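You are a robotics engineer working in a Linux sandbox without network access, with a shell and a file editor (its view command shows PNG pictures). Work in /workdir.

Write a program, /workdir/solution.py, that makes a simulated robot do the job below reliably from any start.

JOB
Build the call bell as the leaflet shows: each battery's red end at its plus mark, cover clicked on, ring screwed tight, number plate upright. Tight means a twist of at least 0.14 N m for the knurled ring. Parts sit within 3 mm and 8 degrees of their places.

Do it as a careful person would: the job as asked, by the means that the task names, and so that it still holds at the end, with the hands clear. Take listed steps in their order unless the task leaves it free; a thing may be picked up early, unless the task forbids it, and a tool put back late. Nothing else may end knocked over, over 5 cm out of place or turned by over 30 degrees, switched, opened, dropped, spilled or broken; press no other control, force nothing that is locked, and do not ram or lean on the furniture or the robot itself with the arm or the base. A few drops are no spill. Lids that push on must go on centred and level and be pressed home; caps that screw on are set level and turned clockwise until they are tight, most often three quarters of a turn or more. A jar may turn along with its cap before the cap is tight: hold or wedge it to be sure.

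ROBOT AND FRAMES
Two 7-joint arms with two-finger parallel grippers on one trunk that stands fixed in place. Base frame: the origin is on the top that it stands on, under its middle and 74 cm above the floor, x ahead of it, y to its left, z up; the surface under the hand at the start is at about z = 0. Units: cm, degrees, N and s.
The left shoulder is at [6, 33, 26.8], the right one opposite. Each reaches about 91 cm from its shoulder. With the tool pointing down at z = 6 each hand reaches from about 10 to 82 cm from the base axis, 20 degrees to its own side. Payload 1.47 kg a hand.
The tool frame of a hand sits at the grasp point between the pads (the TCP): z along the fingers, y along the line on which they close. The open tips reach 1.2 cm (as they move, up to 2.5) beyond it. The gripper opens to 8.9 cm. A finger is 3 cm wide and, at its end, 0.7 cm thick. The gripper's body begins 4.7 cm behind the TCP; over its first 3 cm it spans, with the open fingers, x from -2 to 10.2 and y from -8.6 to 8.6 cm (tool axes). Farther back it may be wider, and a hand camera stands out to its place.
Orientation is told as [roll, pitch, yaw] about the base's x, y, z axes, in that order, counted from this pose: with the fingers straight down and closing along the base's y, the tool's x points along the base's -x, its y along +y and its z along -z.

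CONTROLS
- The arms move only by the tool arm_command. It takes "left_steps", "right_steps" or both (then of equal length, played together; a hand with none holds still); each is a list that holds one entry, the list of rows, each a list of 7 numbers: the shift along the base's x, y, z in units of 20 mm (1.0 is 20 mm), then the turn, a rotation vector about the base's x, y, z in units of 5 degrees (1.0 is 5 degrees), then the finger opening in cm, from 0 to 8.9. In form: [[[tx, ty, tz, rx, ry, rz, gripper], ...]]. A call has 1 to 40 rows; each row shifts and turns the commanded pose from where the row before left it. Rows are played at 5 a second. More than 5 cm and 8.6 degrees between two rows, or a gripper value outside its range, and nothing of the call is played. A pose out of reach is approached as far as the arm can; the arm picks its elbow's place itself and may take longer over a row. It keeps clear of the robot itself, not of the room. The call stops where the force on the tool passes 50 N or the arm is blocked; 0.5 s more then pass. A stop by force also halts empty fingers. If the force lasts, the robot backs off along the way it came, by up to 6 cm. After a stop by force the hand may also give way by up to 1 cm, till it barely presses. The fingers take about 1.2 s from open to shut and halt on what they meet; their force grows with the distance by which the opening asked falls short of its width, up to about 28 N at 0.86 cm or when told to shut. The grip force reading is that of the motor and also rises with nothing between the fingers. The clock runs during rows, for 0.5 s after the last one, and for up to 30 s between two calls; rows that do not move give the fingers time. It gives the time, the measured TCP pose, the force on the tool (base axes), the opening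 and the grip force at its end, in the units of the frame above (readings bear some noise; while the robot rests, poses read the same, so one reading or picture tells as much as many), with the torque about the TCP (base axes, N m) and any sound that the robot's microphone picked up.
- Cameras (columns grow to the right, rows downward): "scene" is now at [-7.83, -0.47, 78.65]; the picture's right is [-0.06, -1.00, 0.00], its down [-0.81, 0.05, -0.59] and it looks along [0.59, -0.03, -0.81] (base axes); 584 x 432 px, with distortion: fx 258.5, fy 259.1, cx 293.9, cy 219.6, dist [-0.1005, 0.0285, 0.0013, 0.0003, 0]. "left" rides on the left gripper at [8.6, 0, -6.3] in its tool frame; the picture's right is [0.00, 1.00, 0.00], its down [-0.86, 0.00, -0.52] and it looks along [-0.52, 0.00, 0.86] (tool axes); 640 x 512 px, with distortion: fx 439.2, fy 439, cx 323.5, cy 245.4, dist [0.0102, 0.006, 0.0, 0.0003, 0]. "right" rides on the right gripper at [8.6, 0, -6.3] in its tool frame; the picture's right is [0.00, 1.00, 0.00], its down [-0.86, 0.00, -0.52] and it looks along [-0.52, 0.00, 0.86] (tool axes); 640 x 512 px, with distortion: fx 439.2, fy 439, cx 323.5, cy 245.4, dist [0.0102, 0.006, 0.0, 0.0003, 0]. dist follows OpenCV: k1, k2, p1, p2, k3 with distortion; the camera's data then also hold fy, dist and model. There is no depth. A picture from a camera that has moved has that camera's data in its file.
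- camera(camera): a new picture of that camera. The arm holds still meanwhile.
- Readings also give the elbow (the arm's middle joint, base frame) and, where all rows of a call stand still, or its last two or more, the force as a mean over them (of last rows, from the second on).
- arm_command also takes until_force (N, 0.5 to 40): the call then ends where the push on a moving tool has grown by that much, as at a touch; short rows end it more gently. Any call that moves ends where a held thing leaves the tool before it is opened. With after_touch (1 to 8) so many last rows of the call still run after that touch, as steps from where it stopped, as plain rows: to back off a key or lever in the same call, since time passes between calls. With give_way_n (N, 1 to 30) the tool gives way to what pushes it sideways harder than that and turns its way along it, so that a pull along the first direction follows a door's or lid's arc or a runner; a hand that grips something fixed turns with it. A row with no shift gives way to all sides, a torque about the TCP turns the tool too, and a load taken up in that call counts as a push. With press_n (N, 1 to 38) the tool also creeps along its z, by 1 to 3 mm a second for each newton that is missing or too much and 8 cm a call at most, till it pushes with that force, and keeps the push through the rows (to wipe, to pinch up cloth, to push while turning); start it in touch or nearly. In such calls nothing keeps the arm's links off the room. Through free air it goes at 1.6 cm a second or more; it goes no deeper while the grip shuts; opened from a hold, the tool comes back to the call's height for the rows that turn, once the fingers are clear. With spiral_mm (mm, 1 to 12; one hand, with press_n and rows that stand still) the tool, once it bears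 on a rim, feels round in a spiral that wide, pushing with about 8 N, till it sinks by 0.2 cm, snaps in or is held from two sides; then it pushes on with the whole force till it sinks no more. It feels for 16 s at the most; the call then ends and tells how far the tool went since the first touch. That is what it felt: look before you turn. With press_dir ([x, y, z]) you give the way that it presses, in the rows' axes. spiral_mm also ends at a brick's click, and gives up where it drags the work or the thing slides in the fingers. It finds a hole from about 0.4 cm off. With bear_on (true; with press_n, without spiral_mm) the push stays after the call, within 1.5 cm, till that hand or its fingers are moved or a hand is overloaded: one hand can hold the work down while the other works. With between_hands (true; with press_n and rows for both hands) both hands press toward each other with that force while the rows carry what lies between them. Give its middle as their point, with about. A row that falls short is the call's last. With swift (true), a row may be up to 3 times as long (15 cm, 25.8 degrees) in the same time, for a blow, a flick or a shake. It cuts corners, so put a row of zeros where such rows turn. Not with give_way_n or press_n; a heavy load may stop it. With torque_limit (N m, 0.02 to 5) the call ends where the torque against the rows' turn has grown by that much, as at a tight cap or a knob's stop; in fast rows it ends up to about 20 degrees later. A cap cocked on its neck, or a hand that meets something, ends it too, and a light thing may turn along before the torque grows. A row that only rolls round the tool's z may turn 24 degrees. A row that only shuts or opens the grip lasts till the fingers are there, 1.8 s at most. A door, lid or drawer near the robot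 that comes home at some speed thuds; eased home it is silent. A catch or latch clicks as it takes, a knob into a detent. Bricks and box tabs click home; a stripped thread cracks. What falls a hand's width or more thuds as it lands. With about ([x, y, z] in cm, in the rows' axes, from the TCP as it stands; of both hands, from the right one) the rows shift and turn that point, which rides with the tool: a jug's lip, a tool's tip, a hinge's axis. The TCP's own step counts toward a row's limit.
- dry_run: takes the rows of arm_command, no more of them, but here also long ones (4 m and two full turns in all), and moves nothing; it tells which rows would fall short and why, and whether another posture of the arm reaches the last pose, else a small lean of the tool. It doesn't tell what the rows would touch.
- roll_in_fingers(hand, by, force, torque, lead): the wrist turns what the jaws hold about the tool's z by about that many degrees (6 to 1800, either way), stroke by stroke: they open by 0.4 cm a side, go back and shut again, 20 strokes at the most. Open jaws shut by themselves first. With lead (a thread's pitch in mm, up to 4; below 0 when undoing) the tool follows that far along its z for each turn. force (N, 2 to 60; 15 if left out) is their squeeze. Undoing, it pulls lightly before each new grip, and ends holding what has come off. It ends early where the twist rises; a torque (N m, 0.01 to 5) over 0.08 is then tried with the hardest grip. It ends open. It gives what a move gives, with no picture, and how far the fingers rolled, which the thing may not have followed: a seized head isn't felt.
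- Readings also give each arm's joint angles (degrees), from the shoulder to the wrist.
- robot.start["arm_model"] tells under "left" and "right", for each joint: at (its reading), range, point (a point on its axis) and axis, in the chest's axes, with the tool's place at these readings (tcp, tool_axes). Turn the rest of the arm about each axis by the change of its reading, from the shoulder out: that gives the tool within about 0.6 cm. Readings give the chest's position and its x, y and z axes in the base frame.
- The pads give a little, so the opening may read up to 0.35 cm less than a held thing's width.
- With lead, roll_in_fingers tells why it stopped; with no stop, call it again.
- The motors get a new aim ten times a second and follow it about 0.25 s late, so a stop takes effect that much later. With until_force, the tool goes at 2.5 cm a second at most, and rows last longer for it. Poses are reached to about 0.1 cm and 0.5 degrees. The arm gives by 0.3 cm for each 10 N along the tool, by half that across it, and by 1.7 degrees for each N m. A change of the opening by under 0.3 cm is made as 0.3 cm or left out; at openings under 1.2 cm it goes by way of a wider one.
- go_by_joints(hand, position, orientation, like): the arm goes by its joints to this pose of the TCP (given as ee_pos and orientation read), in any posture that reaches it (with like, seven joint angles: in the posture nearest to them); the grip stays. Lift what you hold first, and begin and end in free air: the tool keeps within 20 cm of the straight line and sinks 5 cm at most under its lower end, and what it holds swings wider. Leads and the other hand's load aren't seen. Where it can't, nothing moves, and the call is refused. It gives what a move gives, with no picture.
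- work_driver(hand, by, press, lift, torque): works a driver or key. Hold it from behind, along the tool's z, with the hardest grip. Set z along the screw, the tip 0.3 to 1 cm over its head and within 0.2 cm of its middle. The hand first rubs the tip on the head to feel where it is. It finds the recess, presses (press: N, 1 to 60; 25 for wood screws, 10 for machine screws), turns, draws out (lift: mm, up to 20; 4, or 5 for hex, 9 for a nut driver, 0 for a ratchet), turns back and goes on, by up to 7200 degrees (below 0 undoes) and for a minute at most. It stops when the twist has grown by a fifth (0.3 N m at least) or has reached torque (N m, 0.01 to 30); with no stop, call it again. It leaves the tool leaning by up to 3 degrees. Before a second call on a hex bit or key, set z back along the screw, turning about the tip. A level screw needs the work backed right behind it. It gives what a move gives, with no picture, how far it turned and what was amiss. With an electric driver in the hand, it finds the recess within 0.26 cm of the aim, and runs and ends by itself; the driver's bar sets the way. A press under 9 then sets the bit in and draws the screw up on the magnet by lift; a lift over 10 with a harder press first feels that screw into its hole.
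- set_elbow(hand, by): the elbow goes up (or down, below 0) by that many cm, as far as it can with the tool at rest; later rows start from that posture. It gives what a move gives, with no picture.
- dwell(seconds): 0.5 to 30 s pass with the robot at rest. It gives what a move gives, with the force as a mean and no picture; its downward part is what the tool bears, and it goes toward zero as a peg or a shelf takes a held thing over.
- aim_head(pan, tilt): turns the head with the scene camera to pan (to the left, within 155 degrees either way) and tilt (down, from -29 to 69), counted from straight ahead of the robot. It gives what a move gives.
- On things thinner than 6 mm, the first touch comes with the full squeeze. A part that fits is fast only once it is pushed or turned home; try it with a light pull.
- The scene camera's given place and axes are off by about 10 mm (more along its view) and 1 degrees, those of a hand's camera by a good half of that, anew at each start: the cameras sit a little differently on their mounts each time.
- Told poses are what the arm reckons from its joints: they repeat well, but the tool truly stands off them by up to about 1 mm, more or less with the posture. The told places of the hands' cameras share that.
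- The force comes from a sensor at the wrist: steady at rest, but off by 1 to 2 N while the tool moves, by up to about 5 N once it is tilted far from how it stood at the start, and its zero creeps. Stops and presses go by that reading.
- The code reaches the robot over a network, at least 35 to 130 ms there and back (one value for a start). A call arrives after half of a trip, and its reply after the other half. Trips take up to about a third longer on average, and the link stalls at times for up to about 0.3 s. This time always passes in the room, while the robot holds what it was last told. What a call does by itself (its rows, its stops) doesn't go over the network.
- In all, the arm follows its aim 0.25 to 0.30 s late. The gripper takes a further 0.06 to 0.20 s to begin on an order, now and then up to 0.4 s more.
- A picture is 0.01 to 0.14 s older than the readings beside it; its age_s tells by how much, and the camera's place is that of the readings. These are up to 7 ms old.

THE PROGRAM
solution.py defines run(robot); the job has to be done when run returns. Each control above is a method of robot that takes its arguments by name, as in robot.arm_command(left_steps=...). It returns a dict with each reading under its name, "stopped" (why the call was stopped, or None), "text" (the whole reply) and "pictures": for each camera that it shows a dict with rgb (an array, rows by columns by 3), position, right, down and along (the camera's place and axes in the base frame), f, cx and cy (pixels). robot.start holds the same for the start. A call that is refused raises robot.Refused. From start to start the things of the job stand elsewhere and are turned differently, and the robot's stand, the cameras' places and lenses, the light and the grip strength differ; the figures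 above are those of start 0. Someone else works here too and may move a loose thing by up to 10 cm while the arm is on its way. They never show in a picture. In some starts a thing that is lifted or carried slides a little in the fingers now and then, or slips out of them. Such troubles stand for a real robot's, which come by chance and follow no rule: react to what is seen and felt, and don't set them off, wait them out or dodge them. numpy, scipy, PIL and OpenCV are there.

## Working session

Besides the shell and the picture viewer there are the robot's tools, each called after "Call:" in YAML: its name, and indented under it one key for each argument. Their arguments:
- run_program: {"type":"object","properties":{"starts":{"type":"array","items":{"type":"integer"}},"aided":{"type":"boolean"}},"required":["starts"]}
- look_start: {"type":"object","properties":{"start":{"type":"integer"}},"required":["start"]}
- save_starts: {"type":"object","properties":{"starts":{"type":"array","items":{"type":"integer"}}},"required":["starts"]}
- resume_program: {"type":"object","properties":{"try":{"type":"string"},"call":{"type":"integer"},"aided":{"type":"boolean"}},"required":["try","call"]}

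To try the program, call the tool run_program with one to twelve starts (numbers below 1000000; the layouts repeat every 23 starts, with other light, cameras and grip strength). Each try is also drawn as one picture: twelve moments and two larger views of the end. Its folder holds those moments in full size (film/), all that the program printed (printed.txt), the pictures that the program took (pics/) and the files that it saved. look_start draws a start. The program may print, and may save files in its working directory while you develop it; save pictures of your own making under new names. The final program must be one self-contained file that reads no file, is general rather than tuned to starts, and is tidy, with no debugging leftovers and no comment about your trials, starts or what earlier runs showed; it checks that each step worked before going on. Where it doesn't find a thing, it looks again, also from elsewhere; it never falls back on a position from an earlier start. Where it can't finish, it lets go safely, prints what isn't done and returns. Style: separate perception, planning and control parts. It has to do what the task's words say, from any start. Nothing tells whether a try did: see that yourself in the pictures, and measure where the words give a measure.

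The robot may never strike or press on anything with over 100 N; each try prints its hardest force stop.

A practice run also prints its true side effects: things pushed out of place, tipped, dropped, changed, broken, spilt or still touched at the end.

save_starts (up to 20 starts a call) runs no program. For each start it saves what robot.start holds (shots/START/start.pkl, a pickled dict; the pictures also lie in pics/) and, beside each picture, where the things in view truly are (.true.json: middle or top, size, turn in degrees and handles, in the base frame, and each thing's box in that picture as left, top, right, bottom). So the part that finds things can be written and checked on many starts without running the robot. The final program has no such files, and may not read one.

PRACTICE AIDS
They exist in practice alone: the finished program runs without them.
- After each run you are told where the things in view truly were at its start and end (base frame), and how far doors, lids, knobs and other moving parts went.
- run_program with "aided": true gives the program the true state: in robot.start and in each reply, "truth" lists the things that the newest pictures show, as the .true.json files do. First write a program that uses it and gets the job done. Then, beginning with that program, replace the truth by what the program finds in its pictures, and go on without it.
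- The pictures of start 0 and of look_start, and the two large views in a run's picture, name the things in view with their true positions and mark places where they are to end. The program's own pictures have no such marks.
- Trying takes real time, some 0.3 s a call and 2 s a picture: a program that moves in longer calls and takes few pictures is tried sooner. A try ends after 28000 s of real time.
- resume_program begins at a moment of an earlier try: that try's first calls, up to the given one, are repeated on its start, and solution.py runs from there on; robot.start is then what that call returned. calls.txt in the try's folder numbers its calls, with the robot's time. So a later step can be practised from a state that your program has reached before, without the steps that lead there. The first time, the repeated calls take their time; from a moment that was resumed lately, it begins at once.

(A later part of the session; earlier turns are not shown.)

```bash
cd /workdir && cat src/c1_views.py src/c2_search.py
```

```text
# ======================================================================================
# Perception: pictures, and models fitted to their edges
# ======================================================================================

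def told_pose(picture):
    axes = np.transpose([picture["right"], picture["down"], picture["along"]])
    return pose(picture["position"], Rotation.from_matrix(axes).as_matrix())


class Camera:
    """What has been learned about a camera: how it truly sits, and how it shows the table's colour."""

    def __init__(self, mount=None):
        self.mount = mount
        self.error = np.eye(4)
        self.calibrated = False
        self.table = None
        self.first_views = []


class View:
    """One picture, with the gripper's place at that moment if the camera rides on one."""

    def __init__(self, camera, picture, opening=None, robot_bodies=()):
        self.camera, self.opening, self.robot_bodies = camera, opening, list(robot_bodies)
        self.told = told_pose(picture)
        self.tool = None if camera.mount is None else self.told @ inverse(camera.mount)
        self.focal = np.array([picture["f"], picture.get("fy", picture["f"])], float)
        self.centre = np.array([picture["cx"], picture["cy"]], float)
        self.lens = np.array(picture.get("dist", np.zeros(5)), float)
        self.rgb = cv2.GaussianBlur(np.asarray(picture["rgb"], np.float32)[..., :3], (0, 0), 0.8)
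        self.size = np.array(self.rgb.shape[1::-1])
        self.cache = {}

    @property
    def frame(self):
        return self.told @ self.camera.error

    @property
    def eye(self):
        return self.frame[:3, 3]

    def project(self, points):
        back = inverse(self.frame)
        x, y, z = back[:3, :3] @ np.reshape(points, (-1, 3)).T + back[:3, 3:]
        x, y = x / np.maximum(z, 0.5), y / np.maximum(z, 0.5)
        k1, k2, p1, p2, k3 = self.lens
        r = np.minimum(x * x + y * y, 2.5)
        gain = 1 + r * (k1 + r * (k2 + r * k3)) + 2 * np.clip(p1 * y + p2 * x, -0.01, 0.01)
        pixels = np.stack([(x * gain + p2 * r) * self.focal[0], (y * gain + p1 * r) * self.focal[1]], -1) + self.centre
        return pixels.reshape(*np.shape(points)[:-1], 2)

    def rays(self, pixels):
        matrix = np.c_[np.diag([*self.focal, 1])[:, :2], [*self.centre, 1]]
        flat = cv2.undistortPoints(np.array(pixels, float).reshape(-1, 1, 2), matrix, self.lens)[:, 0]
        return unit(np.c_[flat, np.ones(len(flat))] @ self.frame[:3, :3].T)

    def on_level(self, pixels, height):
        """Where the rays through the pixels meet the level plane at that height."""
        rays = self.rays(pixels)
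        return self.eye + rays * ((height - self.eye[2]) / np.minimum(rays[:, 2:], -0.05))

    def indices(self, pixels):
        return tuple(np.clip(pixels[..., k] + 0.5, 0, self.size[k] - 1).astype(int) for k in (1, 0))

    def read(self, image, pixels):
        """The values of an image at the nearest pixels."""
        return image[self.indices(pixels)]

    def shows(self, points, things=()):
        """Which points lie in the picture, and are hidden neither by the fingers nor by the things."""
        pixels = self.project(points)
        shown = ((pixels > 4) & (pixels < self.size - 5)).all(1)
        if self.tool is not None:
            back = inverse(self.tool)
            eye, local = apply(back, self.eye), apply(back, points)
            for box in finger_boxes(self.opening) + link_boxes(self.opening):
                shown &= ~box.hides(eye, local, 0.15 if self.camera.calibrated else 1.3)
        nearer = points + 0.3 * unit(self.eye - points)
        for thing in things:
            if shown.any() and thing.may_hide(self.eye, points[shown]):
                shown &= ~thing.hides(self.eye, nearer, 1.0 if thing.kind == "leaflet" else 0.05)
        return shown


def outline(thing, view, others, spacing=7.0):
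    """Points on the thing's edges that the view shows, in the thing's frame, and the edges' normals in the picture."""
    if thing.imprint is not None:
        shown = view.shows(apply(thing.frame, thing.imprint[0]), others)
        return thing.imprint[0][shown], thing.imprint[1][shown]
    step = spacing * np.linalg.norm(thing.middle - view.eye) / view.focal[0]
    eye = apply(inverse(thing.frame), view.eye)
    lines = [line for solid in thing.shape.solids + thing.shape.marks for line in solid.edges(eye, step)]
    points, directions = (np.concatenate(column) for column in zip(*lines))
    placed = apply(thing.frame, points)
    along = view.project(apply(thing.frame, points + 0.01 * directions)) - view.project(placed)
    shown = view.shows(placed, others) & ~thing.hides(view.eye, placed, -0.04)
    shown &= np.linalg.norm(along, axis=1) > 0.0025 * spacing / step
    if thing.shape.soft:
        across = 0.06 * unit(np.cross(points - eye, directions))
        beside = [thing.hides(view.eye, apply(thing.frame, 2 * (points + side * across) - eye), 0) for side in (-1, 1)]
        shown &= ~(beside[0] & beside[1])
    return points[shown], (unit(along) @ [[0, 1], [-1, 0]])[shown]


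def nearest_edges(view, pixels, normals, reach):
    """The strongest edge within reach along each normal, and whether there is one."""
    steps = np.arange(-reach - 1.5, reach + 1.6, 0.5)
    where = (pixels[:, None] + steps[:, None] * normals[:, None]).astype(np.float32)
    sideways = (normals @ [[0, 1], [-1, 0]]).astype(np.float32)[:, None]
    profile = sum(cv2.remap(view.rgb, where + k * sideways, None, cv2.INTER_LINEAR) for k in (-1.5, 0, 1.5)) / 3
    slope = np.linalg.norm(profile[:, 4:] - profile[:, :-4], axis=2)
    left, middle, right = slope[:, :-2], slope[:, 1:-1], slope[:, 2:]
    peaks = middle * (middle >= left) * (middle > right)
    best = (np.sqrt(peaks) * np.exp(-0.5 * (steps[3:-3] / reach) ** 2)).argmax(1)
    a, b, c = (values[np.arange(len(best)), best] for values in (left, peaks, right))
    offset = steps[3:-3][best] + 0.5 * np.clip(0.5 * (c - a) / np.maximum(2 * b - a - c, 1e-6), -1, 1)
    return pixels + offset[:, None] * normals, b > 3.0 + 0.02 * profile.mean((1, 2))


def fit_edges(thing, views, others, spread, reaches=(3, 2, 1.5), axes=None, spacing=7.0):
    """Moves the thing till the model's edges lie on the pictures'.

    spread is how far the thing may go in each of its six freedoms (along the base's axes or the given ones).
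    Returns the share of edge points that agree with each view.
    """
    start, pivot = thing.frame, pose(thing.middle, axes)

    def place(values):
        thing.frame = pivot @ nudge(values * spread) @ inverse(pivot) @ start

    def misses(values):
        place(values)
        return [((view.project(apply(thing.frame, points)) - edges) * normals).sum(1)
                for view, points, normals, edges, _ in matches]

    values = np.zeros(6)
    for reach in reaches:
        matches = []
        for view in views:
            points, normals = outline(thing, view, others, spacing)
            if len(points):
                edges, found = nearest_edges(view, view.project(apply(thing.frame, points)), normals, reach)
                matches.append((view, points[found], normals[found], edges[found], len(points)))
        if sum(len(match[1]) for match in matches) < 12:
            thing.frame = start
            return np.zeros(len(views))
        for _ in range(4):
            miss = np.concatenate(misses(values))
            rates = np.transpose([np.concatenate(misses(values + step)) - miss for step in 0.01 * np.eye(6)]) / 0.01
            weighted = rates.T / (1 + (miss / (0.3 * reach)) ** 2)
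            values = values - np.linalg.solve(weighted @ rates + np.eye(6), weighted @ miss + values)
        place(values)
    shares = {match[0]: (np.abs(miss) < 1.0).sum() / match[4] for match, miss in zip(matches, misses(values))}
    return np.array([shares.get(view, 0.0) for view in views])


# ======================================================================================
# Perception: searching the pictures for things
# ======================================================================================

def ramp(values, zero, one):
    return np.clip((values - zero) / (one - zero), 0, 1)


def tones(view):
    """Lightness, redness and blueness of each pixel, on a log scale on which the table is zero."""
    logs = np.log((view.rgb * (120 / view.camera.table).astype(np.float32) + 6) / 126)
    return 0.6 * logs[..., 0] + 0.4 * logs[..., 1], logs[..., 0] - logs[..., 1], logs[..., 2] - logs[..., 1]


def likeness(view, colour):
    """How much each pixel looks like that colour, from 0 to 1."""
    if colour not in view.cache:
        light, red, blue = tones(view)
        pale, ruddy = blue - red, red + 0.45 * blue
        view.cache[colour] = {
            "red": lambda: ramp(ruddy, 0.2, 0.4) * np.maximum(ramp(red + 0.8 * light, 0.2, 0.4), ramp(red, 0.78, 0.95)),
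            "cloth": lambda: ramp(ruddy, 0.35, 0.5) * ramp(light, -1.5, -1.2) * ramp(red, 1.0, 0.85),
            "green": lambda: ramp(red, -0.05, -0.18) * ramp(blue, 0.03, -0.08) * ramp(light, 0.55, 0.35),
            "brass": lambda: np.maximum(ramp(blue, -0.28, -0.45) * ramp(red, -0.25, -0.1) * ramp(ruddy, 0.25, 0.1),
                                        ramp(light, 0.4, 0.55) * ramp(pale, 0.1, -0.1)),
            "dark": lambda: ramp(light, -0.25, -0.7) * ramp(ruddy, 0.45, 0.3) * ramp(blue, -0.55, -0.35),
            "white": lambda: ramp(pale, 0.04, 0.12) * ramp(light, -0.4, -0.1),
            "grey": lambda: ramp(pale, 0.02, 0.14) * ramp(light, 0.1, -0.1) * ramp(light, -1.1, -0.8) * ramp(ruddy, 0.1, 0.04),
            "drab": lambda: ramp(pale, 0.0, 0.07) * ramp(light, 0.1, -0.1) * ramp(light, -1.3, -1.0) * ramp(ruddy, 0.1, 0.04),
            "print": lambda: ramp(pale, 0.04, 0.11) * ramp(light, -1.0, -0.6) * ramp(ruddy, 0.1, 0.04),
            "cream": lambda: ramp(pale, -0.24, -0.12) * ramp(light, -0.8, -0.4) * ramp(ruddy, 0.15, 0.08),
            "ink": lambda: lettering(view, light),
            "blank": lambda: likeness(view, "cream") * (1 - likeness(view, "ink")),
            "wood": lambda: ramp(pale, -0.12, -0.24) * ramp(blue, -0.55, -0.38) * ramp(ruddy, 0.25, 0.12) * ramp(red, 0, 0.08),
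        }[colour]().astype(np.float16)
    return view.cache[colour]


def lettering(view, light):
    """How much each pixel seems to lie among thin dark strokes on a light ground."""
    size = max(2, round(0.55 * view.focal[0] / view.eye[2]))
    strokes = cv2.morphologyEx(light, cv2.MORPH_BLACKHAT, np.ones((2 * size + 1, 2 * size + 1)))
    return cv2.dilate(ramp(strokes, 0.25, 0.5) * ramp(light + strokes, -0.6, -0.3), np.ones((size | 1, size | 1)))


def edge_pixels(view):
    """Which pixels lie on an edge, and for each pixel the direction of the normal."""
    lifted = 16 * np.sqrt(view.rgb + 10)
    dx, dy = cv2.Sobel(lifted, cv2.CV_32F, 1, 0), cv2.Sobel(lifted, cv2.CV_32F, 0, 1)
    xx, xy, yy = (dx * dx).sum(2), (dx * dy).sum(2), (dy * dy).sum(2)
    strength, direction = np.sqrt(xx + yy), 0.5 * np.arctan2(2 * xy, xx - yy)
    low = max(14.0, 2.8 * float(np.median(strength)))
    slopes = [(4 * strength * wave(direction)).astype(np.int16) for wave in (np.cos, np.sin)]
    return cv2.Canny(*slopes, 4 * low, 7 * low, L2gradient=True) > 0, direction


def edge_distances(view):
    """For eight directions of the normal, each pixel's distance from the nearest edge that runs so."""
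    if "edges" not in view.cache:
        edges, direction = edge_pixels(view)
        view.cache["edges"] = np.stack([
            np.minimum(cv2.distanceTransform(np.uint8(~(edges & (np.cos(2 * direction - k * np.pi / 4) > 0.7))), cv2.DIST_L2, 3), 60)
            for k in range(8)]).astype(np.float16)
    return view.cache["edges"]


def open_pixels(view, things):
    """The part of the picture that shows neither the robot nor one of the things."""
    mask = np.zeros(view.rgb.shape[:2], np.uint8)
    mask[2:-2, 2:-2] = 1
    bodies = [apply(thing.frame, solid.corners()) for thing in things if "board" not in thing.kind
              for solid in thing.shape.solids] + view.robot_bodies
    if view.tool is not None:
        swell = 0.1 if view.camera.calibrated else 1.0
        bodies += [apply(view.tool, box.corners(swell)) for box in finger_boxes(view.opening) + link_boxes(view.opening)]
    for corners in bodies:
        ahead = apply(inverse(view.frame), corners)[:, 2] > 0.6
        if ahead.any():
            cv2.fillConvexPoly(mask, cv2.convexHull(np.int32(np.rint(view.project(corners[ahead])))), 0)
    return mask


def scatter(frame, pivot, values):
    """Copies of a pose, each shifted and turned about the pivot by a row of values."""
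    turns = Rotation.from_rotvec(values[:, 3:], degrees=True).as_matrix()
    frames = np.tile(frame, (len(values), 1, 1))
    frames[:, :3, :3] = turns @ frame[:3, :3]
    frames[:, :3, 3] = pivot + turns @ (frame[:3, 3] - pivot) + values[:, :3]
    return frames


class Search:
    """Looks for a thing in some views, leaving out the other things' pixels and what lies behind its supports."""

    def __init__(self, thing, views, others, supports=(), fallen=False):
        self.thing, self.shape, self.views, self.supports = thing, thing.shape, views, supports
        fallen = fallen or not thing.upright
        self.paint = fallen and self.shape.falls.paint or self.shape.paint
        self.mistakes = range(0, 360, 45) if fallen else self.shape.mistakes
        self.masks = [open_pixels(view, others) for view in views]
        self.random = np.random.default_rng(0)

    def colour_score(self, frames):
        """For each pose, how well the colours are there where the thing would have them."""
        score = 1.0
        for colour, points in self.paint.items():
            hits, seen = 0.0, 0.15
            for view, mask in zip(self.views, self.masks):
                pixels = view.project(apply(frames, points))
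                visible = view.read(mask, pixels)
                hits = hits + (visible * view.read(likeness(view, colour), pixels)).mean(1, dtype=float)
                seen = seen + visible.mean(1)
            score = score * (hits / seen) ** (1 / len(self.paint))
        return score

    def edge_score(self, frames, outlines, slack):
        """For each pose, the share of its outlines that lies within about slack cm of an edge."""
        hits, seen = 0.0, 0.15
        for view, mask, (points, normals) in zip(self.views, self.masks, outlines):
            if len(points):
                pixels = view.project(apply(frames, points))
                bins = np.rint(np.arctan2(normals[:, 1], normals[:, 0]) * 8 / np.pi).astype(int) % 8
                tolerance = max(1.5, slack * view.focal[0] / np.linalg.norm(frames[0, :3, 3] - view.eye))
                gaps = edge_distances(view)[(bins, *view.indices(pixels))].astype(np.float32)
                visible = view.read(mask, pixels)
                hits = hits + (visible / (1 + (gaps / tolerance) ** 2)).mean(1)
                seen = seen + visible.mean(1)
        return hits / seen

    def outlines(self, thing):
        result = []
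        for view in self.views:
            size = thing.shape.reach * view.focal[0] / np.linalg.norm(thing.middle - view.eye)
            result.append(outline(thing, view, self.supports, np.clip(size / 7, 3, 22)))
        return result

    def score(self, thing):
        frames = thing.frame[None]
        return float(np.sqrt(self.colour_score(frames) * self.edge_score(frames, self.outlines(thing), 0.05))[0])

    def refine(self, frame, spread, rounds=12, count=160, axes=np.eye(3)):
        """The best pose near the given one, by drawing poses ever closer around the best ones."""
        thing = self.thing.at(frame)
        root = np.kron(np.eye(2), axes) * spread
        covariance = root @ root.T
        for index in range(rounds):
            if index % 3 == 0:
                outlines = self.outlines(thing)
            values = self.random.normal(size=(count, 6)) @ np.linalg.cholesky(covariance + 1e-8 * np.eye(6)).T
            frames = scatter(thing.frame, thing.middle, values)
            slack = 0.32 * np.sqrt(np.trace(covariance[:3, :3]))
            best = values[np.argsort(self.colour_score(frames) + 1.5 * self.edge_score(frames, outlines, slack))[-count // 9:]]
            thing.frame = scatter(thing.frame, thing.middle, best.mean(0)[None])[0]
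            covariance = 0.35 * covariance + 0.65 * best.T @ best / len(best)
        return thing

    def guesses(self, rests, allowed, count):
        """Likely poses, each one of the resting poses shifted and turned on the table, that lie well apart."""
        colour, points = list(self.paint.items())[-1]
        frames = []
        for view, mask in zip(self.views, self.masks):
            rows, columns = np.nonzero((likeness(view, colour) > 0.5) & (mask > 0))
            if len(rows):
                chosen = self.random.integers(len(rows), size=2500)
                values = np.c_[np.zeros((2500, 5)), self.random.uniform(0, 360, 2500)]
                tries = scatter(np.eye(4), np.zeros(3), values) @ np.array(rests)[self.random.integers(len(rests), size=2500)]
                anchors = apply(tries, points[self.random.integers(len(points), size=2500)][:, None])[:, 0]
                tries[:, :2, 3] += (view.on_level(np.c_[columns, rows][chosen], anchors[:, 2:]) - anchors)[:, :2]
                frames.append(tries[allowed(tries[:, :3, 3])])
        frames = np.concatenate(frames) if frames else np.zeros((0, 4, 4))
        scores = self.colour_score(frames) if len(frames) else np.zeros(0)
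        result = []
        while len(result) < count and len(frames) and scores.max() > 0.25:
            result.append(frames[scores.argmax()])
            apart = np.linalg.norm(frames[:, :3, 3] - result[-1][:3, 3], axis=1) > 0.6 * self.shape.reach
            frames, scores = frames[apart], scores[apart]
        return result

    def find(self, rests, allowed, count):
        """Where the views may show the thing."""
        size = 0.12 * self.shape.reach + 0.3
        found = []
        for guess in self.guesses(rests, allowed, count):
            for yaw in self.mistakes:
                start = turned_about(apply(guess, self.shape.middle), yaw * UP, guess)
                thing = self.refine(start, (size, size, 0, 0, 0, 14), 9, 110)
                thing.score = self.score(thing)
                found.append(thing)
        return found
```

```bash
cd /workdir && cat src/c3_scene.py
```

```text
# ======================================================================================
# Perception: what stands where
# ======================================================================================

LEVELS, FOOT_LEVELS = (0.0, 1.0), (FLOOR, 2.4, 3.5)
CONVINCING = 0.55
ON_TABLE = (0.3, 0.3, 0.01, 0.03, 0.03, 2)


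def table_colour(views):
    """The commonest colour of the top in front of the robot."""
    spots = grid(np.arange(12.0, 80), np.arange(-30.0, 35), [0])
    samples = []
    for view in views:
        pixels = view.project(spots)
        samples.append(view.read(view.rgb, pixels[view.read(open_pixels(view, ()), pixels) > 0]) + 1)
    samples = np.concatenate(samples)
    samples = samples[samples.sum(1) > 0.6 * np.median(samples.sum(1))]
    hues = np.log(samples[:, [0, 2]] / samples[:, 1:2])
    near = cKDTree(hues).query_ball_point(hues[::10], 0.05)
    return np.median(samples[max(near, key=len)], axis=0)


def within_reach(places):
    return (places[:, 0] > -30) & (np.linalg.norm(places[:, :2], axis=1) < 105) & (np.abs(places[:, 1]) < 68)


def sightings(thing, views, others, allowed, levels, count):
    """Poses in which the views may show a thing, best first; one that is astray may be in any lie that it can keep."""
    finds = []
    for lie in thing.shape.lies[int(thing.kind == "plate"):None if thing.astray else 1]:
        search = Search(thing, views, others, fallen=thing.astray)
        finds += search.find([shift(z=level) @ lie for level in levels], allowed, count)
    return sorted(finds, key=lambda find: -find.score)


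def search_for(thing, views, others, allowed=within_reach, levels=LEVELS):
    """The convincing finds of a thing that stands on the table or, if it is a part, at one of the levels; best first."""
    found = []
    for find in sightings(thing, views, others, allowed, levels if thing.kind in PARTS else [0.0], 4):
        if find.score > CONVINCING - 0.15 * (thing.kind == "leaflet") and all(
                np.linalg.norm(find.middle - other.middle) > 0.55 * thing.shape.reach for other in found):
            found.append(find)
    return found


def find_boards(views, others):
    """The two boards: of all that look like one, the best two that do not overlap."""
    pairs = [(a, b) for a in search_for(Thing("battery board"), views, others) + [None]
             for b in search_for(Thing("parts board"), views, others) + [None]
             if a is None or b is None or np.linalg.norm(a.middle - b.middle) > 14]
    boards = [board for board in max(pairs, key=lambda pair: sum(b.score for b in pair if b)) if board]
    for board in boards:
        fit_edges(board, views, others, ON_TABLE)
    return boards


def face_cradles(board, views, others):
    """Turns the battery board so that its posts are on the side where the views show them."""
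    feet = np.array([stud.frame[:3, 3] for stud in board.shape.studs])
    sides = [board.frame, board.frame @ turn(z=180)]
    contrasts = []
    for frame in sides:
        values = [0.0]
        for view in views:
            patches = apply(frame, feet[:, None] + spread_over(0.45, 0.55, [-0.2], 7))
            shown = view.shows(patches.reshape(-1, 3), others).reshape(patches.shape[:2]).all(1)
            greys = np.log(view.read(view.rgb, view.project(patches[shown])).sum(-1) + 20)
            values += list(greys.std(1))
        contrasts.append(np.median(values))
    board.frame = sides[int(np.argmax(contrasts))]


def find_plate(board, views, others):
    """The plate in its stand, at either side of the parts board; the board is turned to match."""
    search = Search(Thing("plate"), views, others)
    tries = []
    for side in (board.frame, board.frame @ turn(z=180)):
        plate = search.refine(side @ STAND, (0.25, 0.25, 0, 1, 1, 1.5), 6)
        plate.score = search.score(plate)
        tries.append((plate, side))
    plate, board.frame = max(tries, key=lambda pair: pair[0].score)
    return plate if plate.score > 0.45 else None


def find_cloth(views, things):
    """Points that fill the room which the red cloth may take up, or None."""
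    step = 1.25
    xs, ys = np.arange(0, 115, step), np.arange(-60, 75, step)
    points = grid(xs, ys, np.arange(0.6, 13.5, step))
    votes, vetoes = np.zeros(len(points), bool), np.zeros(len(points), bool)
    for view in views:
        mask = cv2.morphologyEx(np.uint8(likeness(view, "cloth") > 0.5), cv2.MORPH_CLOSE, np.ones((11, 11)))
        pixels = view.project(points)
        shown = view.read(open_pixels(view, things), pixels) > 0
        votes |= shown & (view.read(mask, pixels) > 0)
        vetoes |= shown & (view.read(mask, pixels) == 0)
    filled = (votes & ~vetoes).reshape(len(xs), len(ys), -1)
    _, labels, stats, _ = cv2.connectedComponentsWithStats(np.uint8(filled[..., :2].any(2)))
    ground = (labels > 0) & (stats[labels, cv2.CC_STAT_AREA] * step ** 2 > 50)
    heights = 1.5 + 1.7 * step * distance_transform_edt(ground)
    filled &= ground[..., None] & (points[:, 2].reshape(filled.shape) < heights[..., None])
    return cKDTree(points[filled.ravel()]) if filled.any() else None


def find_plus_marks(foot, views):
    """For each battery bay, the way along the foot's y (1 or -1) to its red plus mark; None if that is not clear."""
    cross = np.r_[spread_over(0.4, 0, [1.7]), spread_over(0, 0.4, [1.7])]
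    ways = []
    for bay in BAYS:
        redness = []
        for way in (-1, 1):
            points = apply(foot.frame, cross + (bay, HOLDER[1] + 1.63 * way, 0))
            colours = np.concatenate([view.read(view.rgb, view.project(points[view.shows(points, [foot])])) for view in views])
            redness.append(np.median(colours[:, 0] - colours[:, 1]) if len(colours) else np.nan)
        if not abs(redness[1] - redness[0]) > 8:
            return None
        ways.append(1 if redness[1] > redness[0] else -1)
    return ways


def calibrate(camera, views):
    """Learns from a hand camera's first views how it shows the table and, by the wide open fingers, how it truly sits."""
    views = camera.first_views = camera.first_views + views
    camera.table = table_colour(views)
    if len(views) < 3:
        return
    blend, tool = copy.copy(views[0]), views[0].tool
    blend.rgb, blend.tool, blend.robot_bodies, blend.cache = np.mean([view.rgb for view in views], 0), None, [], {}
    search, fits = Search(Thing("fingers"), [blend], ()), []
    for scale in (0.5, 0.8, 1.0, 1.2):
        fit = search.refine(tool, scale * np.array((0.8, 0.8, 0.8, 1, 1, 1)), 18, 300)
        fits.append((fit_edges(fit, [blend], (), (1, 1, 1, 2, 2, 2), (8, 4, 2, 1.5), spacing=2.0)[0], fit))
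    share, fit = max(fits, key=lambda pair: pair[0])
    if share > 0.7:
        camera.error, camera.calibrated = inverse(blend.told) @ tool @ inverse(fit.frame) @ blend.frame, True
    print("calibrate", np.array([f[0] for f in fits]), np.r_[difference(camera.error, np.eye(4))].round(4).tolist())  # DEV


def straightened(thing):
    """The thing as it is or, if it is round, spun about its axis so that its y is level."""
    axis, (x, y, z) = thing.shape.axis, thing.frame[2, :3]
    if axis is None:
        return thing
    spin = np.degrees(np.arctan2(y, x) if axis else np.arctan2(-y, z))
    return thing.at(turned_about(thing.middle, spin * thing.frame[:3, axis], thing.frame))


def levelled(thing, levels):
    """The thing's pose if it lies flat at one of the levels, or None if it clearly does not."""
    thing = straightened(thing)
    tilt = angle_between(thing.up, UP)
    frame = turned_about(thing.middle, unit(np.cross(thing.up, UP)) * tilt, thing.frame)
    sink = min((level + thing.lie[2, 3] - frame[2, 3] for level in levels), key=abs, default=np.inf)
    return shift(z=sink) @ frame if tilt < (15 if thing.shape.soft else 7) and abs(sink) < 0.45 else None


def pattern_match(part, views, others):
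    """How clearly the views show the part's pattern where it would be; below zero, they show that it is not there."""
    points, total = apply(part.frame, part.shape.falls.pattern), 0.0
    for view in views if len(points) else ():
        pixels = view.project(points[view.shows(points, others) & ~part.hides(view.eye, points, -0.04)])
        own_edges = view.project(apply(part.frame, outline(part, view, (), 2.0)[0]))
        pixels = pixels[cdist(pixels, own_edges).min(1, initial=9) > 3]
        total += ((view.read(edge_distances(view).min(0), pixels) < 2) - 0.3).sum() / len(points)
    return total / len(views)


def free_fit(part, views, others, supports):
    """The best fit of a part in all its freedoms, and its share of agreeing edges; one that is astray is tried in all lies."""
    apart = [other for other in others if other not in supports]
    starts = [(part, scale) for scale in (1.0, 1.0, 1.3, 0.3)]
    if part.astray:
        finds = sightings(part, views, apart, lambda places: np.linalg.norm((places - part.middle)[:, :2], axis=1) < 7,
                          LEVELS + FOOT_LEVELS * len(supports), 1)
        starts += [(find, scale) for find in finds[:12] if find.score > finds[0].score - 0.2 for scale in (1.0, 0.3)]
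    fits = []
    for start, scale in starts:
        spread = np.array((0.5, 0.3, 0.4, 3, 8, 4) if part.kind == "plate" and start.upright else (0.5, 0.5, 0.5, 14, 14, 8))
        search = Search(start, views, apart, supports)
        fit = straightened(search.refine(start.frame, scale * spread, 15, axes=start.frame[:3, :3]))
        share = fit_edges(fit, views, others, (0.3, 0.3, 0.3, 4, 4, 4)).mean()
        fits.append((share + part.astray * (search.score(fit) + pattern_match(fit, views, others)), share, fit))
    return max(fits, key=lambda each: each[0])[1:]


def pin_down(thing, views, others, seats=()):
    """Fits a part to close views, starting from its pose; returns its score in each view.

    A pose that is level, on the table, a board or one of the seats, is preferred if it fits about as well.
    """
    supports = [other for other in others if other.kind == "foot" and other.distance(thing.middle) < 3.5]
    apart = [other for other in others if other not in supports]
    share, best = free_fit(thing, views, others, supports)
    levels = [seat[2, 3] for seat in seats if np.linalg.norm((seat - best.frame)[:2, 3]) < 0.5]
    on_foot = levels or any(foot.distance(np.r_[best.middle[:2], best.heights.min()]) < 0.3 for foot in supports)
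    frame = levelled(best, levels if on_foot else LEVELS)
    if frame is not None:
        flat = thing.at(frame)
        flat_share = fit_edges(flat, views, others, (0.3, 0.3, 0.04, 0.05, 0.05, 3), (4, 3, 2, 1.5)).mean()
        print("   level %.2f %.2f tilt %.1f" % (flat_share, share, angle_between(best.frame[:3, 2], UP)))  # DEV
        if flat_share > share - 0.12:
            best = flat
        elif -0.15 < flat.middle[2] - best.middle[2] < (0.15 if on_foot else np.inf):
            best = thing.at(frame)
    thing.frame = shift(z=max(0.0, -best.heights.min())) @ straightened(best).frame
    return np.array([Search(thing, [view], apart, supports).score(best) for view in views])


def take_imprint(part, view, others, doubt):
    """Fits a held part whose place along the pads is in doubt, and notes every edge that it shows between them."""
    across, part.imprint = view.tool[:3, 1], None
    along = unit(np.cross(across, UP))
    level = np.c_[along, across, np.cross(along, across)]
    if doubt > 0.3:
        part.frame = Search(part, [view], ()).refine(part.frame, (doubt, 0.02, 0.02, 0, 0.3, 0), 15, axes=level).frame
    share = fit_edges(part, [view], others, (0.12, 0.05, 0.004, 0.1, 0.4, 0.3), (6, 4, 2, 1.5), level)[0]
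    edges, direction = edge_pixels(view)
    pixels, normals = np.argwhere(edges)[:, ::-1], np.c_[np.cos(direction[edges]), np.sin(direction[edges])]
    inside = part.hides(view.eye, view.eye + 30 * view.rays(pixels), 0.06)
    points, turned = outline(part, view, (), 2.0)
    covered = ~view.shows(apply(part.frame, points), others)
    points, turned = points[covered], turned[covered]
    if inside.any():
        pixels, normals = pixels[inside][::1 + inside.sum() // 500], normals[inside][::1 + inside.sum() // 500]
        pixels, found = nearest_edges(view, pixels, normals, 1.5)
        track = view.eye + np.arange(4, 18, 0.05)[:, None] * view.rays(pixels)[:, None]
        spots = track[np.arange(len(track)), np.maximum(part.distance(track), 0).argmin(1)]
        found &= view.shows(spots, others)
        points, turned = np.r_[points, apply(inverse(part.frame), spots[found])], np.r_[turned, normals[found]]
    part.imprint = points, turned
    print("   imprint", part.kind, "%.2f" % share, len(points), (np.abs(turned[:, 1]) > 0.5).sum())  # DEV


def imprint_match(part, view):
    """The share of the imprint's crosswise edges, which any slide between the pads would move, that the view shows."""
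    points, normals = outline(part, view, ())
    crosswise = np.abs(normals[:, 1]) > 0.5
    if not crosswise.any():
        return 0.0
    pixels = view.project(apply(part.frame, points[crosswise]))
    edges, found = nearest_edges(view, pixels, normals[crosswise], 2)
    return float((found & (np.linalg.norm(edges - pixels, axis=1) < 1.2)).mean())


def fit_load(part, view):
    """Follows a part where it has clearly moved between the pads; tells whether it has slid or swung by much."""
    axes, steady = view.tool[:3, :3], imprint_match(part, view)
    fits = [(max(steady + 0.2, 0.55), part)]
    for scale in (0.2, 0.5, 1.0, 1.5) if steady < 0.65 else ():
        slid = Search(part, [view], ()).refine(part.frame, scale * np.array((0.5, 0.02, 0.5, 0.3, 10, 0.3)), 15, axes=axes)
        fit_edges(slid, [view], (), (0.2, 0.03, 0.2, 0.2, 3, 0.2), axes=axes)
        offset, spin = difference(slid.frame, part.frame)
        fits.append((imprint_match(slid, view) - 0.08 * np.linalg.norm(offset) - 0.005 * np.linalg.norm(spin), slid))
    match, best = max(fits, key=lambda pair: pair[0])
    offset, spin = (axes.T @ change for change in difference(best.frame, part.frame))
    print("   load", part.kind, "steady %.2f" % steady, np.array([f[0] for f in fits]), "change", offset, spin)  # DEV
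    part.frame = best.frame
    return np.hypot(offset[0], offset[2]) > 0.2 or abs(spin[1]) > 3


def follow_foot(foot, view, others):
    """Corrects the foot's pose by one close view; tells whether the view shows it about where it was."""
    fits = []
    for start in (foot.frame, Search(foot, [view], others).refine(foot.frame, (0.4, 0.4, 0, 0, 0, 2), 9).frame):
        fit = foot.at(start)
        fits.append((fit_edges(fit, [view], others, (0.2, 0.2, 0.02, 0.08, 0.08, 1), (6, 4, 2, 1.5))[0] + 0.05 * (not fits), fit))
    share, fit = max(fits, key=lambda pair: pair[0])
    print("   foot", np.array([f[0] for f in fits]), "change", np.r_[difference(fit.frame, foot.frame)])  # DEV
    if share > 0.4:
        foot.frame = standing(*fit.frame[:2, 3], 0, yaw_of(fit.frame))
    return share > 0.4
```

```bash
cd /workdir && cat src/d_planning.py
```

```text
# ======================================================================================
# Planning: grips and seats
# ======================================================================================

DOWN = turn(x=180)
PICK_LIFT, PICK_BACK = 2.8, 3.2
LEANS = {0: 0, 12: 0.7, -12: 1.2, 24: 1.6, -24: 2.6, 35: 2.8, 46: 4.0, 55: 5.5}
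CORNER_LEANS = {25: 0, 34: 0.8, 17: 1, 44: 2, -25: 1.5, -17: 2, 0: 4}
STEEP_LEANS = {-34: 4, 55: 5.5, 64: 7}
FORWARD_LEANS, BACKWARD_LEANS = {46: 0, 55: 0, 59: 0, 64: 0.5}, {-27: 1, -34: 1}
TIPPING_SLIDES = np.array([0, 0.45, 0.8, 1.4])
LOW_TIPS = 0.1


def holds(headings, leans, slides=(0.0,), skews=(0,), rises=(0.0,), extra=0.0):
    """Ways to take hold: the hand's heading, lean, slide along the part, skew and rise, and how awkward that is."""
    return [(heading, lean, slide, skew, rise, leans[lean] + 2 * abs(slide) + abs(skew) / 5 + 2 * rise + extra)
            for heading, lean, slide, skew, rise in product(headings, leans, slides, skews, rises)]


class Handling:
    """How a kind of part is held and put in.

    tips is the height of the fingertips above its bottom, entry the height above its seat at which it may
    first touch, enough the one at which it may be let go, push the most force with which the fingers put it in.
    The odd ways to take hold are for when none of the others will do. A fallen part is righted by tipping degrees at a time.
    """

    def __init__(self, tips, entry, enough, push, ways, odd_ways=(), tipping=90):
        self.tips, self.entry, self.enough, self.push = tips, entry, enough, push
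        self.ways, self.odd_ways, self.tipping = ways, odd_ways, tipping


ALL_ROUND = range(0, 360, 15)
ROUND_WAYS = holds(ALL_ROUND, LEANS), holds(ALL_ROUND, LEANS | STEEP_LEANS, (-0.7,))
HANDLING = {
    "battery": Handling(0.14, 1.0, 0.75, 18, holds((0, 180), CORNER_LEANS, (0, -0.5, 0.5, -1.1, 1.1, -1.7, 1.7))
                        + holds((90, 270), LEANS, extra=2.0) + holds((90, 270), {0: 0}, (-1, 1), extra=2.0)
                        + holds((0, 180), {34: 1, 44: 2, -25: 2}, (0, -1.1, 1.1), (-22, 22)),
                        holds((0, 180), CORNER_LEANS | STEEP_LEANS, (0, -1.1, 1.1, -1.7, 1.7), (0, -12, 12, -24, 24))
                        + holds((90, 270), LEANS | STEEP_LEANS, (0, -0.4, 0.4), extra=2.0) + holds((90, 270), {0: 0}, (-1.3, 1.3), extra=2.0)),
    "cover": Handling(0.6, 1.7, 0.9, 18, holds((0, 90, 180, 270), LEANS, (0, -1, 1)),
                      holds((0, 90, 180, 270), LEANS | STEEP_LEANS, (0, -1.8, 1.8), (0, -12, 12))),
    "module": Handling(0.8, 0.6, 0.35, 12, *ROUND_WAYS),
    "button": Handling(0.45, 0.4, 0.3, 6, *ROUND_WAYS, tipping=72),
    "ring": Handling(0.75, 2.6, 0.35, 9, *ROUND_WAYS),
    "plate": Handling(2.2, 1.0, 0.35, 16, holds((0, 180), LEANS), tipping=0),
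}


def ways_to_hold(part):
    """The usual and the odd ways to take hold of a part; in the usual ones for a fallen part, the hand can tip it."""
    if part.upright:
        return HANDLING[part.kind].ways, HANDLING[part.kind].odd_ways
    height = np.ptp(part.heights)
    rises = (0, 0.6) if height > 1.2 else (0,)
    if part.lie[2, 2] > -0.9:
        ahead, left, back, right = footward(part.lie) + np.arange(0, 360, 90)[:, None]
        odd = holds([*ahead, *back], LEANS, rises=rises) + holds([*left, *right], LEANS, rises=[max(height - 1.7, 0)])
    else:
        ahead = back = ALL_ROUND[::1 if part.shape.axis else 6]
        odd = holds(ahead, LEANS, rises=rises)
    usual = holds(ahead, FORWARD_LEANS, -TIPPING_SLIDES, rises=rises) + holds(back, BACKWARD_LEANS, TIPPING_SLIDES, rises=rises)
    return usual, odd


def footward(frame):
    """The heading from the top to the bottom of a part that lies on its side."""
    return round(yaw_of(frame @ turn(y=90)))


def hand_pose(position, heading, pitch=0.0):
    """Fingers down with the camera towards heading; pitch leans the fingers to the camera's side."""
    return standing(*position, heading) @ turn(y=-pitch) @ DOWN


def fingertip_pose(pitch, opening, past):
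    """The tool pose whose lowest fingertip corners are at height zero, so far past the z axis."""
    side = 1 if pitch >= 0 else -1
    return hand_pose((-side * past, 0, 0), 0, pitch) @ shift(side * PAD_HALF, 0, -tip_depth(opening))


class Grip:
    """A way to hold a part: grasp is the tool's pose in the part's frame, hold the part's in the tool's afterwards.

    They differ by the skew, which the fingers take out as they close. The fingers come down wide and let go loose.
    A battery that is held by its ends does not go into its bay. The lies are those in which the part can be
    put aside, the more upright one first.
    """

    def __init__(self, part, heading=0, pitch=0, slide=0.0, skew=0, rise=0.0, cost=0.0):
        handling, lie = HANDLING[part.kind], turn(z=-heading) @ part.lie
        tips = rise + (handling.tips if part.upright else LOW_TIPS)
        solids = [apply(lie, solid.corners()) for solid in part.shape.solids]
        self.width = round(np.ptp(np.concatenate([corners[:, 1] for corners in solids if corners[:, 2].max() > tips])) + 0.06, 1)
        tipped = turn(y=np.sign(pitch) * handling.tipping) @ lie
        self.lies = [part.shape.resting(tipped)] * int(tipped[2, 2] > lie[2, 2] + 0.5) + [part.lie]
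        self.wide = self.width + (0.9 if part.kind == "battery" else 1.4) + abs(skew) / 20
        self.loose = max(round(np.ptp(np.concatenate(solids)[:, 1]) + 0.6, 2), 1.9)
        self.by_ends = part.kind == "battery" and heading % 180 == 90
        past = min(PAD_HALF * np.cos(np.radians(pitch)), 0.22 / np.tan(np.radians(max(abs(pitch), 1))))
        spot, hand = inverse(lie) @ shift(slide, 0, tips), fingertip_pose(pitch, self.width, past)
        self.grasp, self.hold, self.cost = spot @ turn(z=skew) @ hand, inverse(spot @ hand), cost


def alike(part, frame):
    """All the poses in which a part looks as it does in the given one."""
    yaws = range(0, 360, 15) if part.shape.axis == 2 else (0,) if part.kind == "battery" else (0, 180)
    return [frame @ turn(z=yaw) for yaw in yaws]


def seats(plus_ways):
    """Where the parts belong on the foot; the ring's seat is the start of its thread."""
    return {"battery": [standing(bay, HOLDER[1], 1.7, 90 * way) for bay, way in zip(BAYS, plus_ways)],
            "cover": [shift(*HOLDER, FLOOR)], "module": [shift(*COLLAR, FLOOR)], "button": [shift(*COLLAR, 3.0)],
            "ring": [shift(*COLLAR, 1.9)], "plate": [shift(*SLOT, FLOOR)]}


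def misfit(part, frame):
    """How far a part is from a pose: sideways, in height, and in degrees."""
    offset = part.middle - part.at(frame).middle
    axis = part.shape.axis
    if axis is not None:
        angle = angle_between(part.frame[:3, axis], frame[:3, axis])
    else:
        angle = min(np.linalg.norm(difference(part.frame, each)[1]) for each in alike(part, frame))
    return np.linalg.norm(offset[:2]), offset[2], angle


# ======================================================================================
# Planning: postures and ways
# ======================================================================================

Pick = namedtuple("Pick", "cost arm grip joints")
REST = np.array([-60.0, -8, 0, 97, 0, 90, 0])
SWAY = np.array([1, 1, 1, 1, 0.6, 0.6, 0.3])
BERTH = 6.5


def by_cost(picks):
    return sorted((pick for pick in picks if pick.cost < np.inf), key=lambda pick: pick.cost)


def effort(joints, start):
    """About how many seconds the way from start to each posture takes, with a charge on odd postures."""
    return np.abs(joints - start).max(-1) / 55 + np.abs(joints[..., 2]) / 40 + np.abs(joints[..., 4]) / 70


class Planner:
    """Finds postures and ways that keep clear of all that is known."""

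    def __init__(self, world, arms):
        self.world, self.arms = world, arms

    def gaps(self, points, skip=()):
        """The distance from each point to the table or the nearest thing on it; the leaflet gets a margin higher up."""
        gaps = points[..., 2].copy()
        for thing in self.world.besides(*skip):
            near = np.linalg.norm(points - thing.middle, axis=-1) - thing.shape.reach - 1 < np.minimum(gaps, 12)
            margin = ramp(points[near][:, 2], 3, 6) if thing.kind == "leaflet" else 0.0
            gaps[near] = np.minimum(gaps[near], thing.distance(points[near]) - margin)
        if self.world.cloth is not None:
            low = gaps > points[..., 2] - 20
            gaps[low] = np.minimum(gaps[low], self.world.cloth.query(points[low], distance_upper_bound=12)[0])
        return gaps

    def robot_gaps(self, arm, points):
        """The distance from each point to the mast or the arm's own column."""
        return np.min([solid.distance(points) for solid in MAST + arm.chain.column], axis=0)

    def berth_gaps(self, arm, points):
        """How far each point lies outside the wide berth that the robot keeps around the other arm at its rest."""
        other = next(each for each in self.arms if each is not arm)
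        centres, radii = other.chain.all_spheres(tuple(other.rest))
        return (cdist(points.reshape(-1, 3), centres) - radii - BERTH).min(1).reshape(points.shape[:-1])

    def room(self, arm, joints, points, skip):
        """The room left in each posture around the arm and these points, which ride with its tool."""
        hand = apply(arm.chain.forward(joints)[0], points)
        centres, radii = arm.chain.spheres(joints)
        upper_arm = np.linalg.norm(hand[:, ::4, None] - centres[:, None, :2], axis=-1) - radii[:2]
        own = np.min([self.robot_gaps(arm, hand).min(1) - 1.0, upper_arm.min((1, 2)),
                      (self.robot_gaps(arm, centres[:, 3:]) - radii[3:]).min(1) + 1.0,
                      self.berth_gaps(arm, hand[:, ::4]).min(1), (self.berth_gaps(arm, centres) - radii).min(1)], axis=0)
        if arm.refused:
            own = np.minimum(own, 0.1 * (cdist(joints * SWAY, np.array(arm.refused) * SWAY).min(1) - 8))
        around_hand = np.minimum(self.gaps(hand, skip), hand[..., 2] - self.world.unseen).min(1)
        return np.min([around_hand, (self.gaps(centres, skip) - radii).min(1), 6 * own], axis=0)

    def travel_room(self, arm, joints):
        """The room left in each posture around the arm as it is, with its load."""
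        points = list(gripper_points(round(arm.opening, 1)))
        if arm.load is not None:
            points.append(apply(arm.hold, arm.load.shape.skin[::2]))
        return self.room(arm, joints, np.concatenate(points), [arm.load])

    def detours(self, arm, ends):
        """Postures by which a way may lead: drawn back from either end, and high ones with either end's wrist."""
        postures = []
        for joints in ends:
            tool = arm.chain.forward(joints)[0][0]
            ways = (UP, -tool[:3, 2], unit(UP + unit((45, 0, 0) - tool[:3, 3] * (1, 1, 0))))
            tools = [pose(length * way) @ tool for way in ways for length in (3, 6, 10, 17, 27)]
            found, reached = arm.chain.solve(np.array(tools), joints)
            postures += list(found[reached & (np.abs(found[:, 6] - joints[6]) < 90)])
            for first, second, fourth in grid((ends[0][0], ends[1][0], 0), (-25, 5), (85, 120)):
                postures.append([first, second, joints[2] / 2, fourth, *joints[4:]])
        return postures

    def route(self, arm, goal):
        """Postures that lead to the goal, by a roomy way if there is one; else by a narrow one, or None."""
        if any(np.linalg.norm((goal - joints) * SWAY) < 8 for joints in arm.refused):
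            return None
        return self.shortest_way(arm, goal, 3.5 if arm.load is None else 2.5, 0.2) or self.shortest_way(arm, goal, 1.0, 0.05)

    def shortest_way(self, arm, goal, margin, widening):
        """The stops of the shortest way, a low one for a load, that keeps the margin but for its ends; or None."""
        ends = np.array([arm.joints, goal])
        end_places, end_rooms = arm.chain.forward(ends)[0][:, :3, 3], self.travel_room(arm, ends)

        def clear(postures):
            away = np.linalg.norm(arm.chain.forward(postures)[0][:, None, :3, 3] - end_places, axis=2)
            return self.travel_room(arm, postures) >= np.minimum(margin, (end_rooms - 0.3 + widening * away).min(1))

        @lru_cache(None)
        def open_leg(a, b):
            path = np.linspace(stops[a], stops[b], int(np.abs(stops[b] - stops[a]).max() / 3) + 3)
            return clear(path[::4]).all() and clear(path).all()

        stops = ends
        if open_leg(0, 1):
            return self.in_short_legs(arm, ends)
        detours = np.array(self.detours(arm, ends) + arm.trail[-12:])
        stops = np.r_[ends, detours[clear(detours)]]
        lengths = cdist(stops * SWAY, stops * SWAY) + 20
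        if arm.load is not None:
            lengths += 0.5 * np.maximum(0, arm.chain.forward(stops)[0][:, 2, 3] - end_places[:, 2].min()) ** 2
        for _ in range(150):
            before, path = dijkstra(lengths, indices=0, return_predecessors=True)[1], [1]
            if before[1] < 0:
                break
            while path[0]:
                path.insert(0, int(before[path[0]]))
            blocked = next((leg for leg in zip(path, path[1:]) if not open_leg(*leg)), None)
            if blocked is None:
                return self.in_short_legs(arm, stops[path])
            lengths[blocked] = lengths[blocked[::-1]] = np.inf
        return None

    def in_short_legs(self, arm, stops):
        """The stops after the first, with more between them wherever the tool would swing wide or carry a load fast."""
        result = []
        for a, b in zip(stops, stops[1:]):
            places = arm.chain.forward(np.linspace(a, b, 9))[0][:, :3, 3]
            swing = np.linalg.norm(places - np.linspace(places[0], places[-1], 9), axis=1).max()
            sink = places[[0, -1], 2].min() - places[:, 2].min()
            fast = arm.load is not None and np.linalg.norm(places[-1] - places[0]) > 9
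            result += self.in_short_legs(arm, [a, (a + b) / 2, b]) if swing > 15 or sink > 3.5 or fast else [b]
        return result

    def viewpoints(self, arm, target, distances, earlier=(), tilts=(0, 16, 31, 44)):
        """Postures from which the hand camera sees the target, best first; near ones and new sights are preferred."""
        aim = unit(np.array([0, -0.08 if arm.load is None else -0.3, 1.0]))
        tools = []
        for heading, tilt, distance in grid(np.arange(0, 360, 15), tilts, distances):
            tool = hand_pose((0, 0, 0), heading, 31 - tilt)
            camera = tool @ CAMERA_MOUNT
            tools.append(pose(target - distance * camera[:3, :3] @ aim - camera[:3, 3]) @ tool)
        joints, reached = arm.chain.postures(np.array(tools))
        joints, cameras = joints[reached], np.array(tools)[reached] @ CAMERA_MOUNT
        if not len(joints):
            return []
        sights = target - cameras[:, :3, 3]
        lengths = np.linalg.norm(sights, axis=1)
        cost = effort(joints, arm.joints) + 0.4 * lengths
        for eye in earlier:
            cost += 0.2 * np.maximum(0, 42 - angle_between(sights, target - eye))
        rays = cameras[:, None, :3, 3] + np.linspace(0, 1 - 5 / lengths, 14).T[..., None] * sights[:, None]
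        cost += 20 * (self.gaps(rays, [arm.load]).min(1) < 1.0)
        clear = self.travel_room(arm, joints) > 2.5
        return list(joints[clear][np.argsort(cost[clear])])

    def approaches(self, arm, tools, lift, openings, skip, back=0.0, slack=0.0):
        """For each tool pose, the posture that stands off it by lift and back, and its cost.

        The cost is high within the leaflet's margin, and infinite where more room is lacking than slack.
        """
        tools = np.array(tools)
        low, reached = arm.chain.postures(tools)
        high, also = arm.chain.solve(pose(lift) @ tools @ shift(z=-back), low)
        usable = reached & also & (np.abs(high - low).max(1) < 60)
        costs = np.full(len(tools), np.inf)
        if usable.any():
            tools, low = tools[usable], low[usable]
            fingers, body = gripper_points(max(openings))
            fingers = np.concatenate([fingers] + [fingertip_points(opening) for opening in openings])
            fingers = apply(tools, fingers)
            near = np.minimum(self.gaps(fingers, skip).min(1), self.robot_gaps(arm, fingers[:, ::7]).min(1) - 0.6)
            far, firm = (np.minimum(self.room(arm, low, body, things), self.room(arm, high[usable], body, things))
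                         for things in (skip, [*skip, self.world.first("leaflet")]))
            cost = 0.25 * effort(high[usable], arm.joints) + 4 * np.abs(tools[:, 2, 1]) + 1.5 * (np.abs(low[:, 4]) > 90)
            cost += 2.4 * ramp(low[:, 3], 65, 29) + 2 * ramp(low[:, 3], 166, 170) + ramp(np.abs(low[:, 6]), 150, 165)
            cost += 5 * np.maximum(0, 0.4 - near) + 0.6 * np.maximum(0, 3 - far) + 6 * np.maximum(0, 0.5 - far)
            cost += sum(3.0 * (np.linalg.norm((high[usable] - joints) * SWAY, axis=1) < 6) for joints in arm.shunned)
            costs[usable] = np.where(np.min([near - 0.03, firm - 0.5, far + 1.0], axis=0) > -slack, cost, np.inf)
        return high, costs

    def placing(self, arm, part, grip, goals, hold=None, charges=0.0):
        """The cheapest of the goals for a part in that grip: its cost, the goal and the posture above it.

        A part that is already in the hand, sitting as hold tells, may be let go a little above the goal.
        """
        hold, slack = (grip.hold, 0.0) if hold is None else (hold, 0.2)
        tools, lift = shift(z=slack) @ np.array(goals) @ inverse(hold), (HANDLING[part.kind].entry + 2.5) * UP
        postures, costs = self.approaches(arm, tools, lift, (grip.width, grip.loose), [part], slack=slack)
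        costs += charges
        best = int(np.argmin(costs))
        return costs[best], goals[best], postures[best]

    def shelving(self, arm, part, grip, places, hold=None):
        """Like placing, for putting a part aside on one of the places; a fallen part that cannot be tipped is turned."""
        for lie in grip.lies if places else ():
            untipped = lie is grip.lies[-1] and lie[2, 2] < 1
            goals = [place @ lie for place in places if not untipped or np.linalg.norm(difference(place @ lie, part.frame)[1]) > 60]
            charges = 8 * untipped + (np.minimum(self.righting(part, goals), 8) if abs(lie[2, 2]) < 0.5 else 0)
            cost, goal, joints = self.placing(arm, part, grip, goals, hold, charges)
            if cost < np.inf:
                return cost, goal, joints
        return np.inf, None, None

    def righting(self, part, frames):
        """For each pose of a part on its side, the cost of reaching for it with the lean that it takes to stand it up."""
        tools = [standing(*part.at(frame).middle[:2], 0.5, footward(frame)) @ fingertip_pose(59, 7.0, 1.0) for frame in frames]
        return np.min([self.approaches(arm, tools, PICK_LIFT * UP, (7.0,), [part], PICK_BACK)[1] for arm in self.arms], axis=0)

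    def pickings(self, arm, part, ways):
        """Those of the ways in which the arm can take a part, best first."""
        grips, picks = [Grip(part, *way) for way in ways], []
        for openings in {(grip.width, grip.wide) for grip in grips}:
            group = [grip for grip in grips if (grip.width, grip.wide) == openings]
            tools = [part.frame @ grip.grasp for grip in group]
            postures, costs = self.approaches(arm, tools, PICK_LIFT * part.up, openings, [part], PICK_BACK)
            picks += [Pick(cost + grip.cost, arm, grip, joints) for cost, grip, joints in zip(costs, group, postures)]
        return by_cost(picks)

    def transfers(self, arms, part, goals, places, charge):
        """The picks after which a part can go to one of the goals or, at a charge, aside to one of the places; best first.

        The first of the arms is preferred.
        """
        plans = []
        for ways in ways_to_hold(part):
            for pick in by_cost(pick._replace(cost=pick.cost + 2.0 * (arm is not arms[0]))
                                for arm in arms for pick in self.pickings(arm, part, ways))[:60]:
                if len(plans) > 3 and pick.cost + 0.5 > plans[3].cost:
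                    break
                cost = np.inf if pick.grip.by_ends else self.placing(pick.arm, part, pick.grip, goals)[0]
                if cost > charge:
                    cost = min(cost, charge + self.shelving(pick.arm, part, pick.grip, places)[0])
                plans = by_cost(plans + [pick._replace(cost=pick.cost + cost)])
            if plans and plans[0].cost < 12:
                break
        return plans

    def free_places(self, part, foot):
        """Poses in which a part can lie on the bare table with room around it, at some places that lie well apart."""
        spots = grid(np.arange(14, 76, 2), np.arange(-30, 31, 2), [0])
        gaps = np.min([thing.distance(spots + height * UP) - height / 5
                       for thing in self.world.besides(part) for height in (1, 8, 16, 24)], axis=0)
        if self.world.cloth is not None:
            gaps = np.minimum(gaps, self.world.cloth.query(spots)[0])
        gaps = np.min([gaps] + [self.robot_gaps(arm, spots + 10 * UP) - 8 for arm in self.arms], axis=0)
        ranks = np.linalg.norm(spots - foot.middle, axis=1) + 4 * np.maximum(0, 8 - gaps)
        chosen = []
        for k in np.argsort(ranks):
            if gaps[k] > part.shape.reach + 1 and all(np.linalg.norm(spots[k] - spot) > 6.5 for spot in chosen):
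                chosen.append(spots[k])
        return [standing(*spot, yaw_of(foot.frame) + yaw) for spot in chosen[:7] for yaw in range(0, 360, 45)]

    def presses(self, arm, point, skip):
        """Tool poses that put the shut fingertips on a point, each with the posture above it, best first."""
        options = [(heading, pitch) for heading in range(0, 360, 15) for pitch in (0, 15, 30)]
        tools = [standing(*point, heading) @ fingertip_pose(pitch, 0.0, 0.0 if pitch else PAD_HALF) for heading, pitch in options]
        postures, costs = self.approaches(arm, shift(z=0.3) @ np.array(tools), 3 * UP, (0.0,), skip)
        costs += np.array(options)[:, 1] / 5
        return [(tools[k], postures[k]) for k in np.argsort(costs) if costs[k] < np.inf]

    def stroke(self, arm, ring, grip, opening):
        """The longest clockwise turn that the arm can give the ring: its angle, first tool pose and the posture above."""
        tools = [ring.frame @ turn(z=-heading) @ inverse(grip.hold) for heading in range(0, 360, 15)]
        postures, costs = self.approaches(arm, tools, 4 * UP, (grip.width, opening), [ring])
        smooth = (np.abs(np.roll(postures, -1, 0) - postures).max(1) < 40) & (costs < np.inf) & (np.roll(costs, -1) < np.inf)
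        lengths = [int(np.argmin(np.r_[np.roll(smooth, -k)[:14], False])) for k in range(24)]
        first = max(range(24), key=lambda k: lengths[k] - 0.1 * min(np.roll(costs, -k)[:lengths[k] + 1].max(), 9))
        return 15 * lengths[first], tools[first], postures[first]
```

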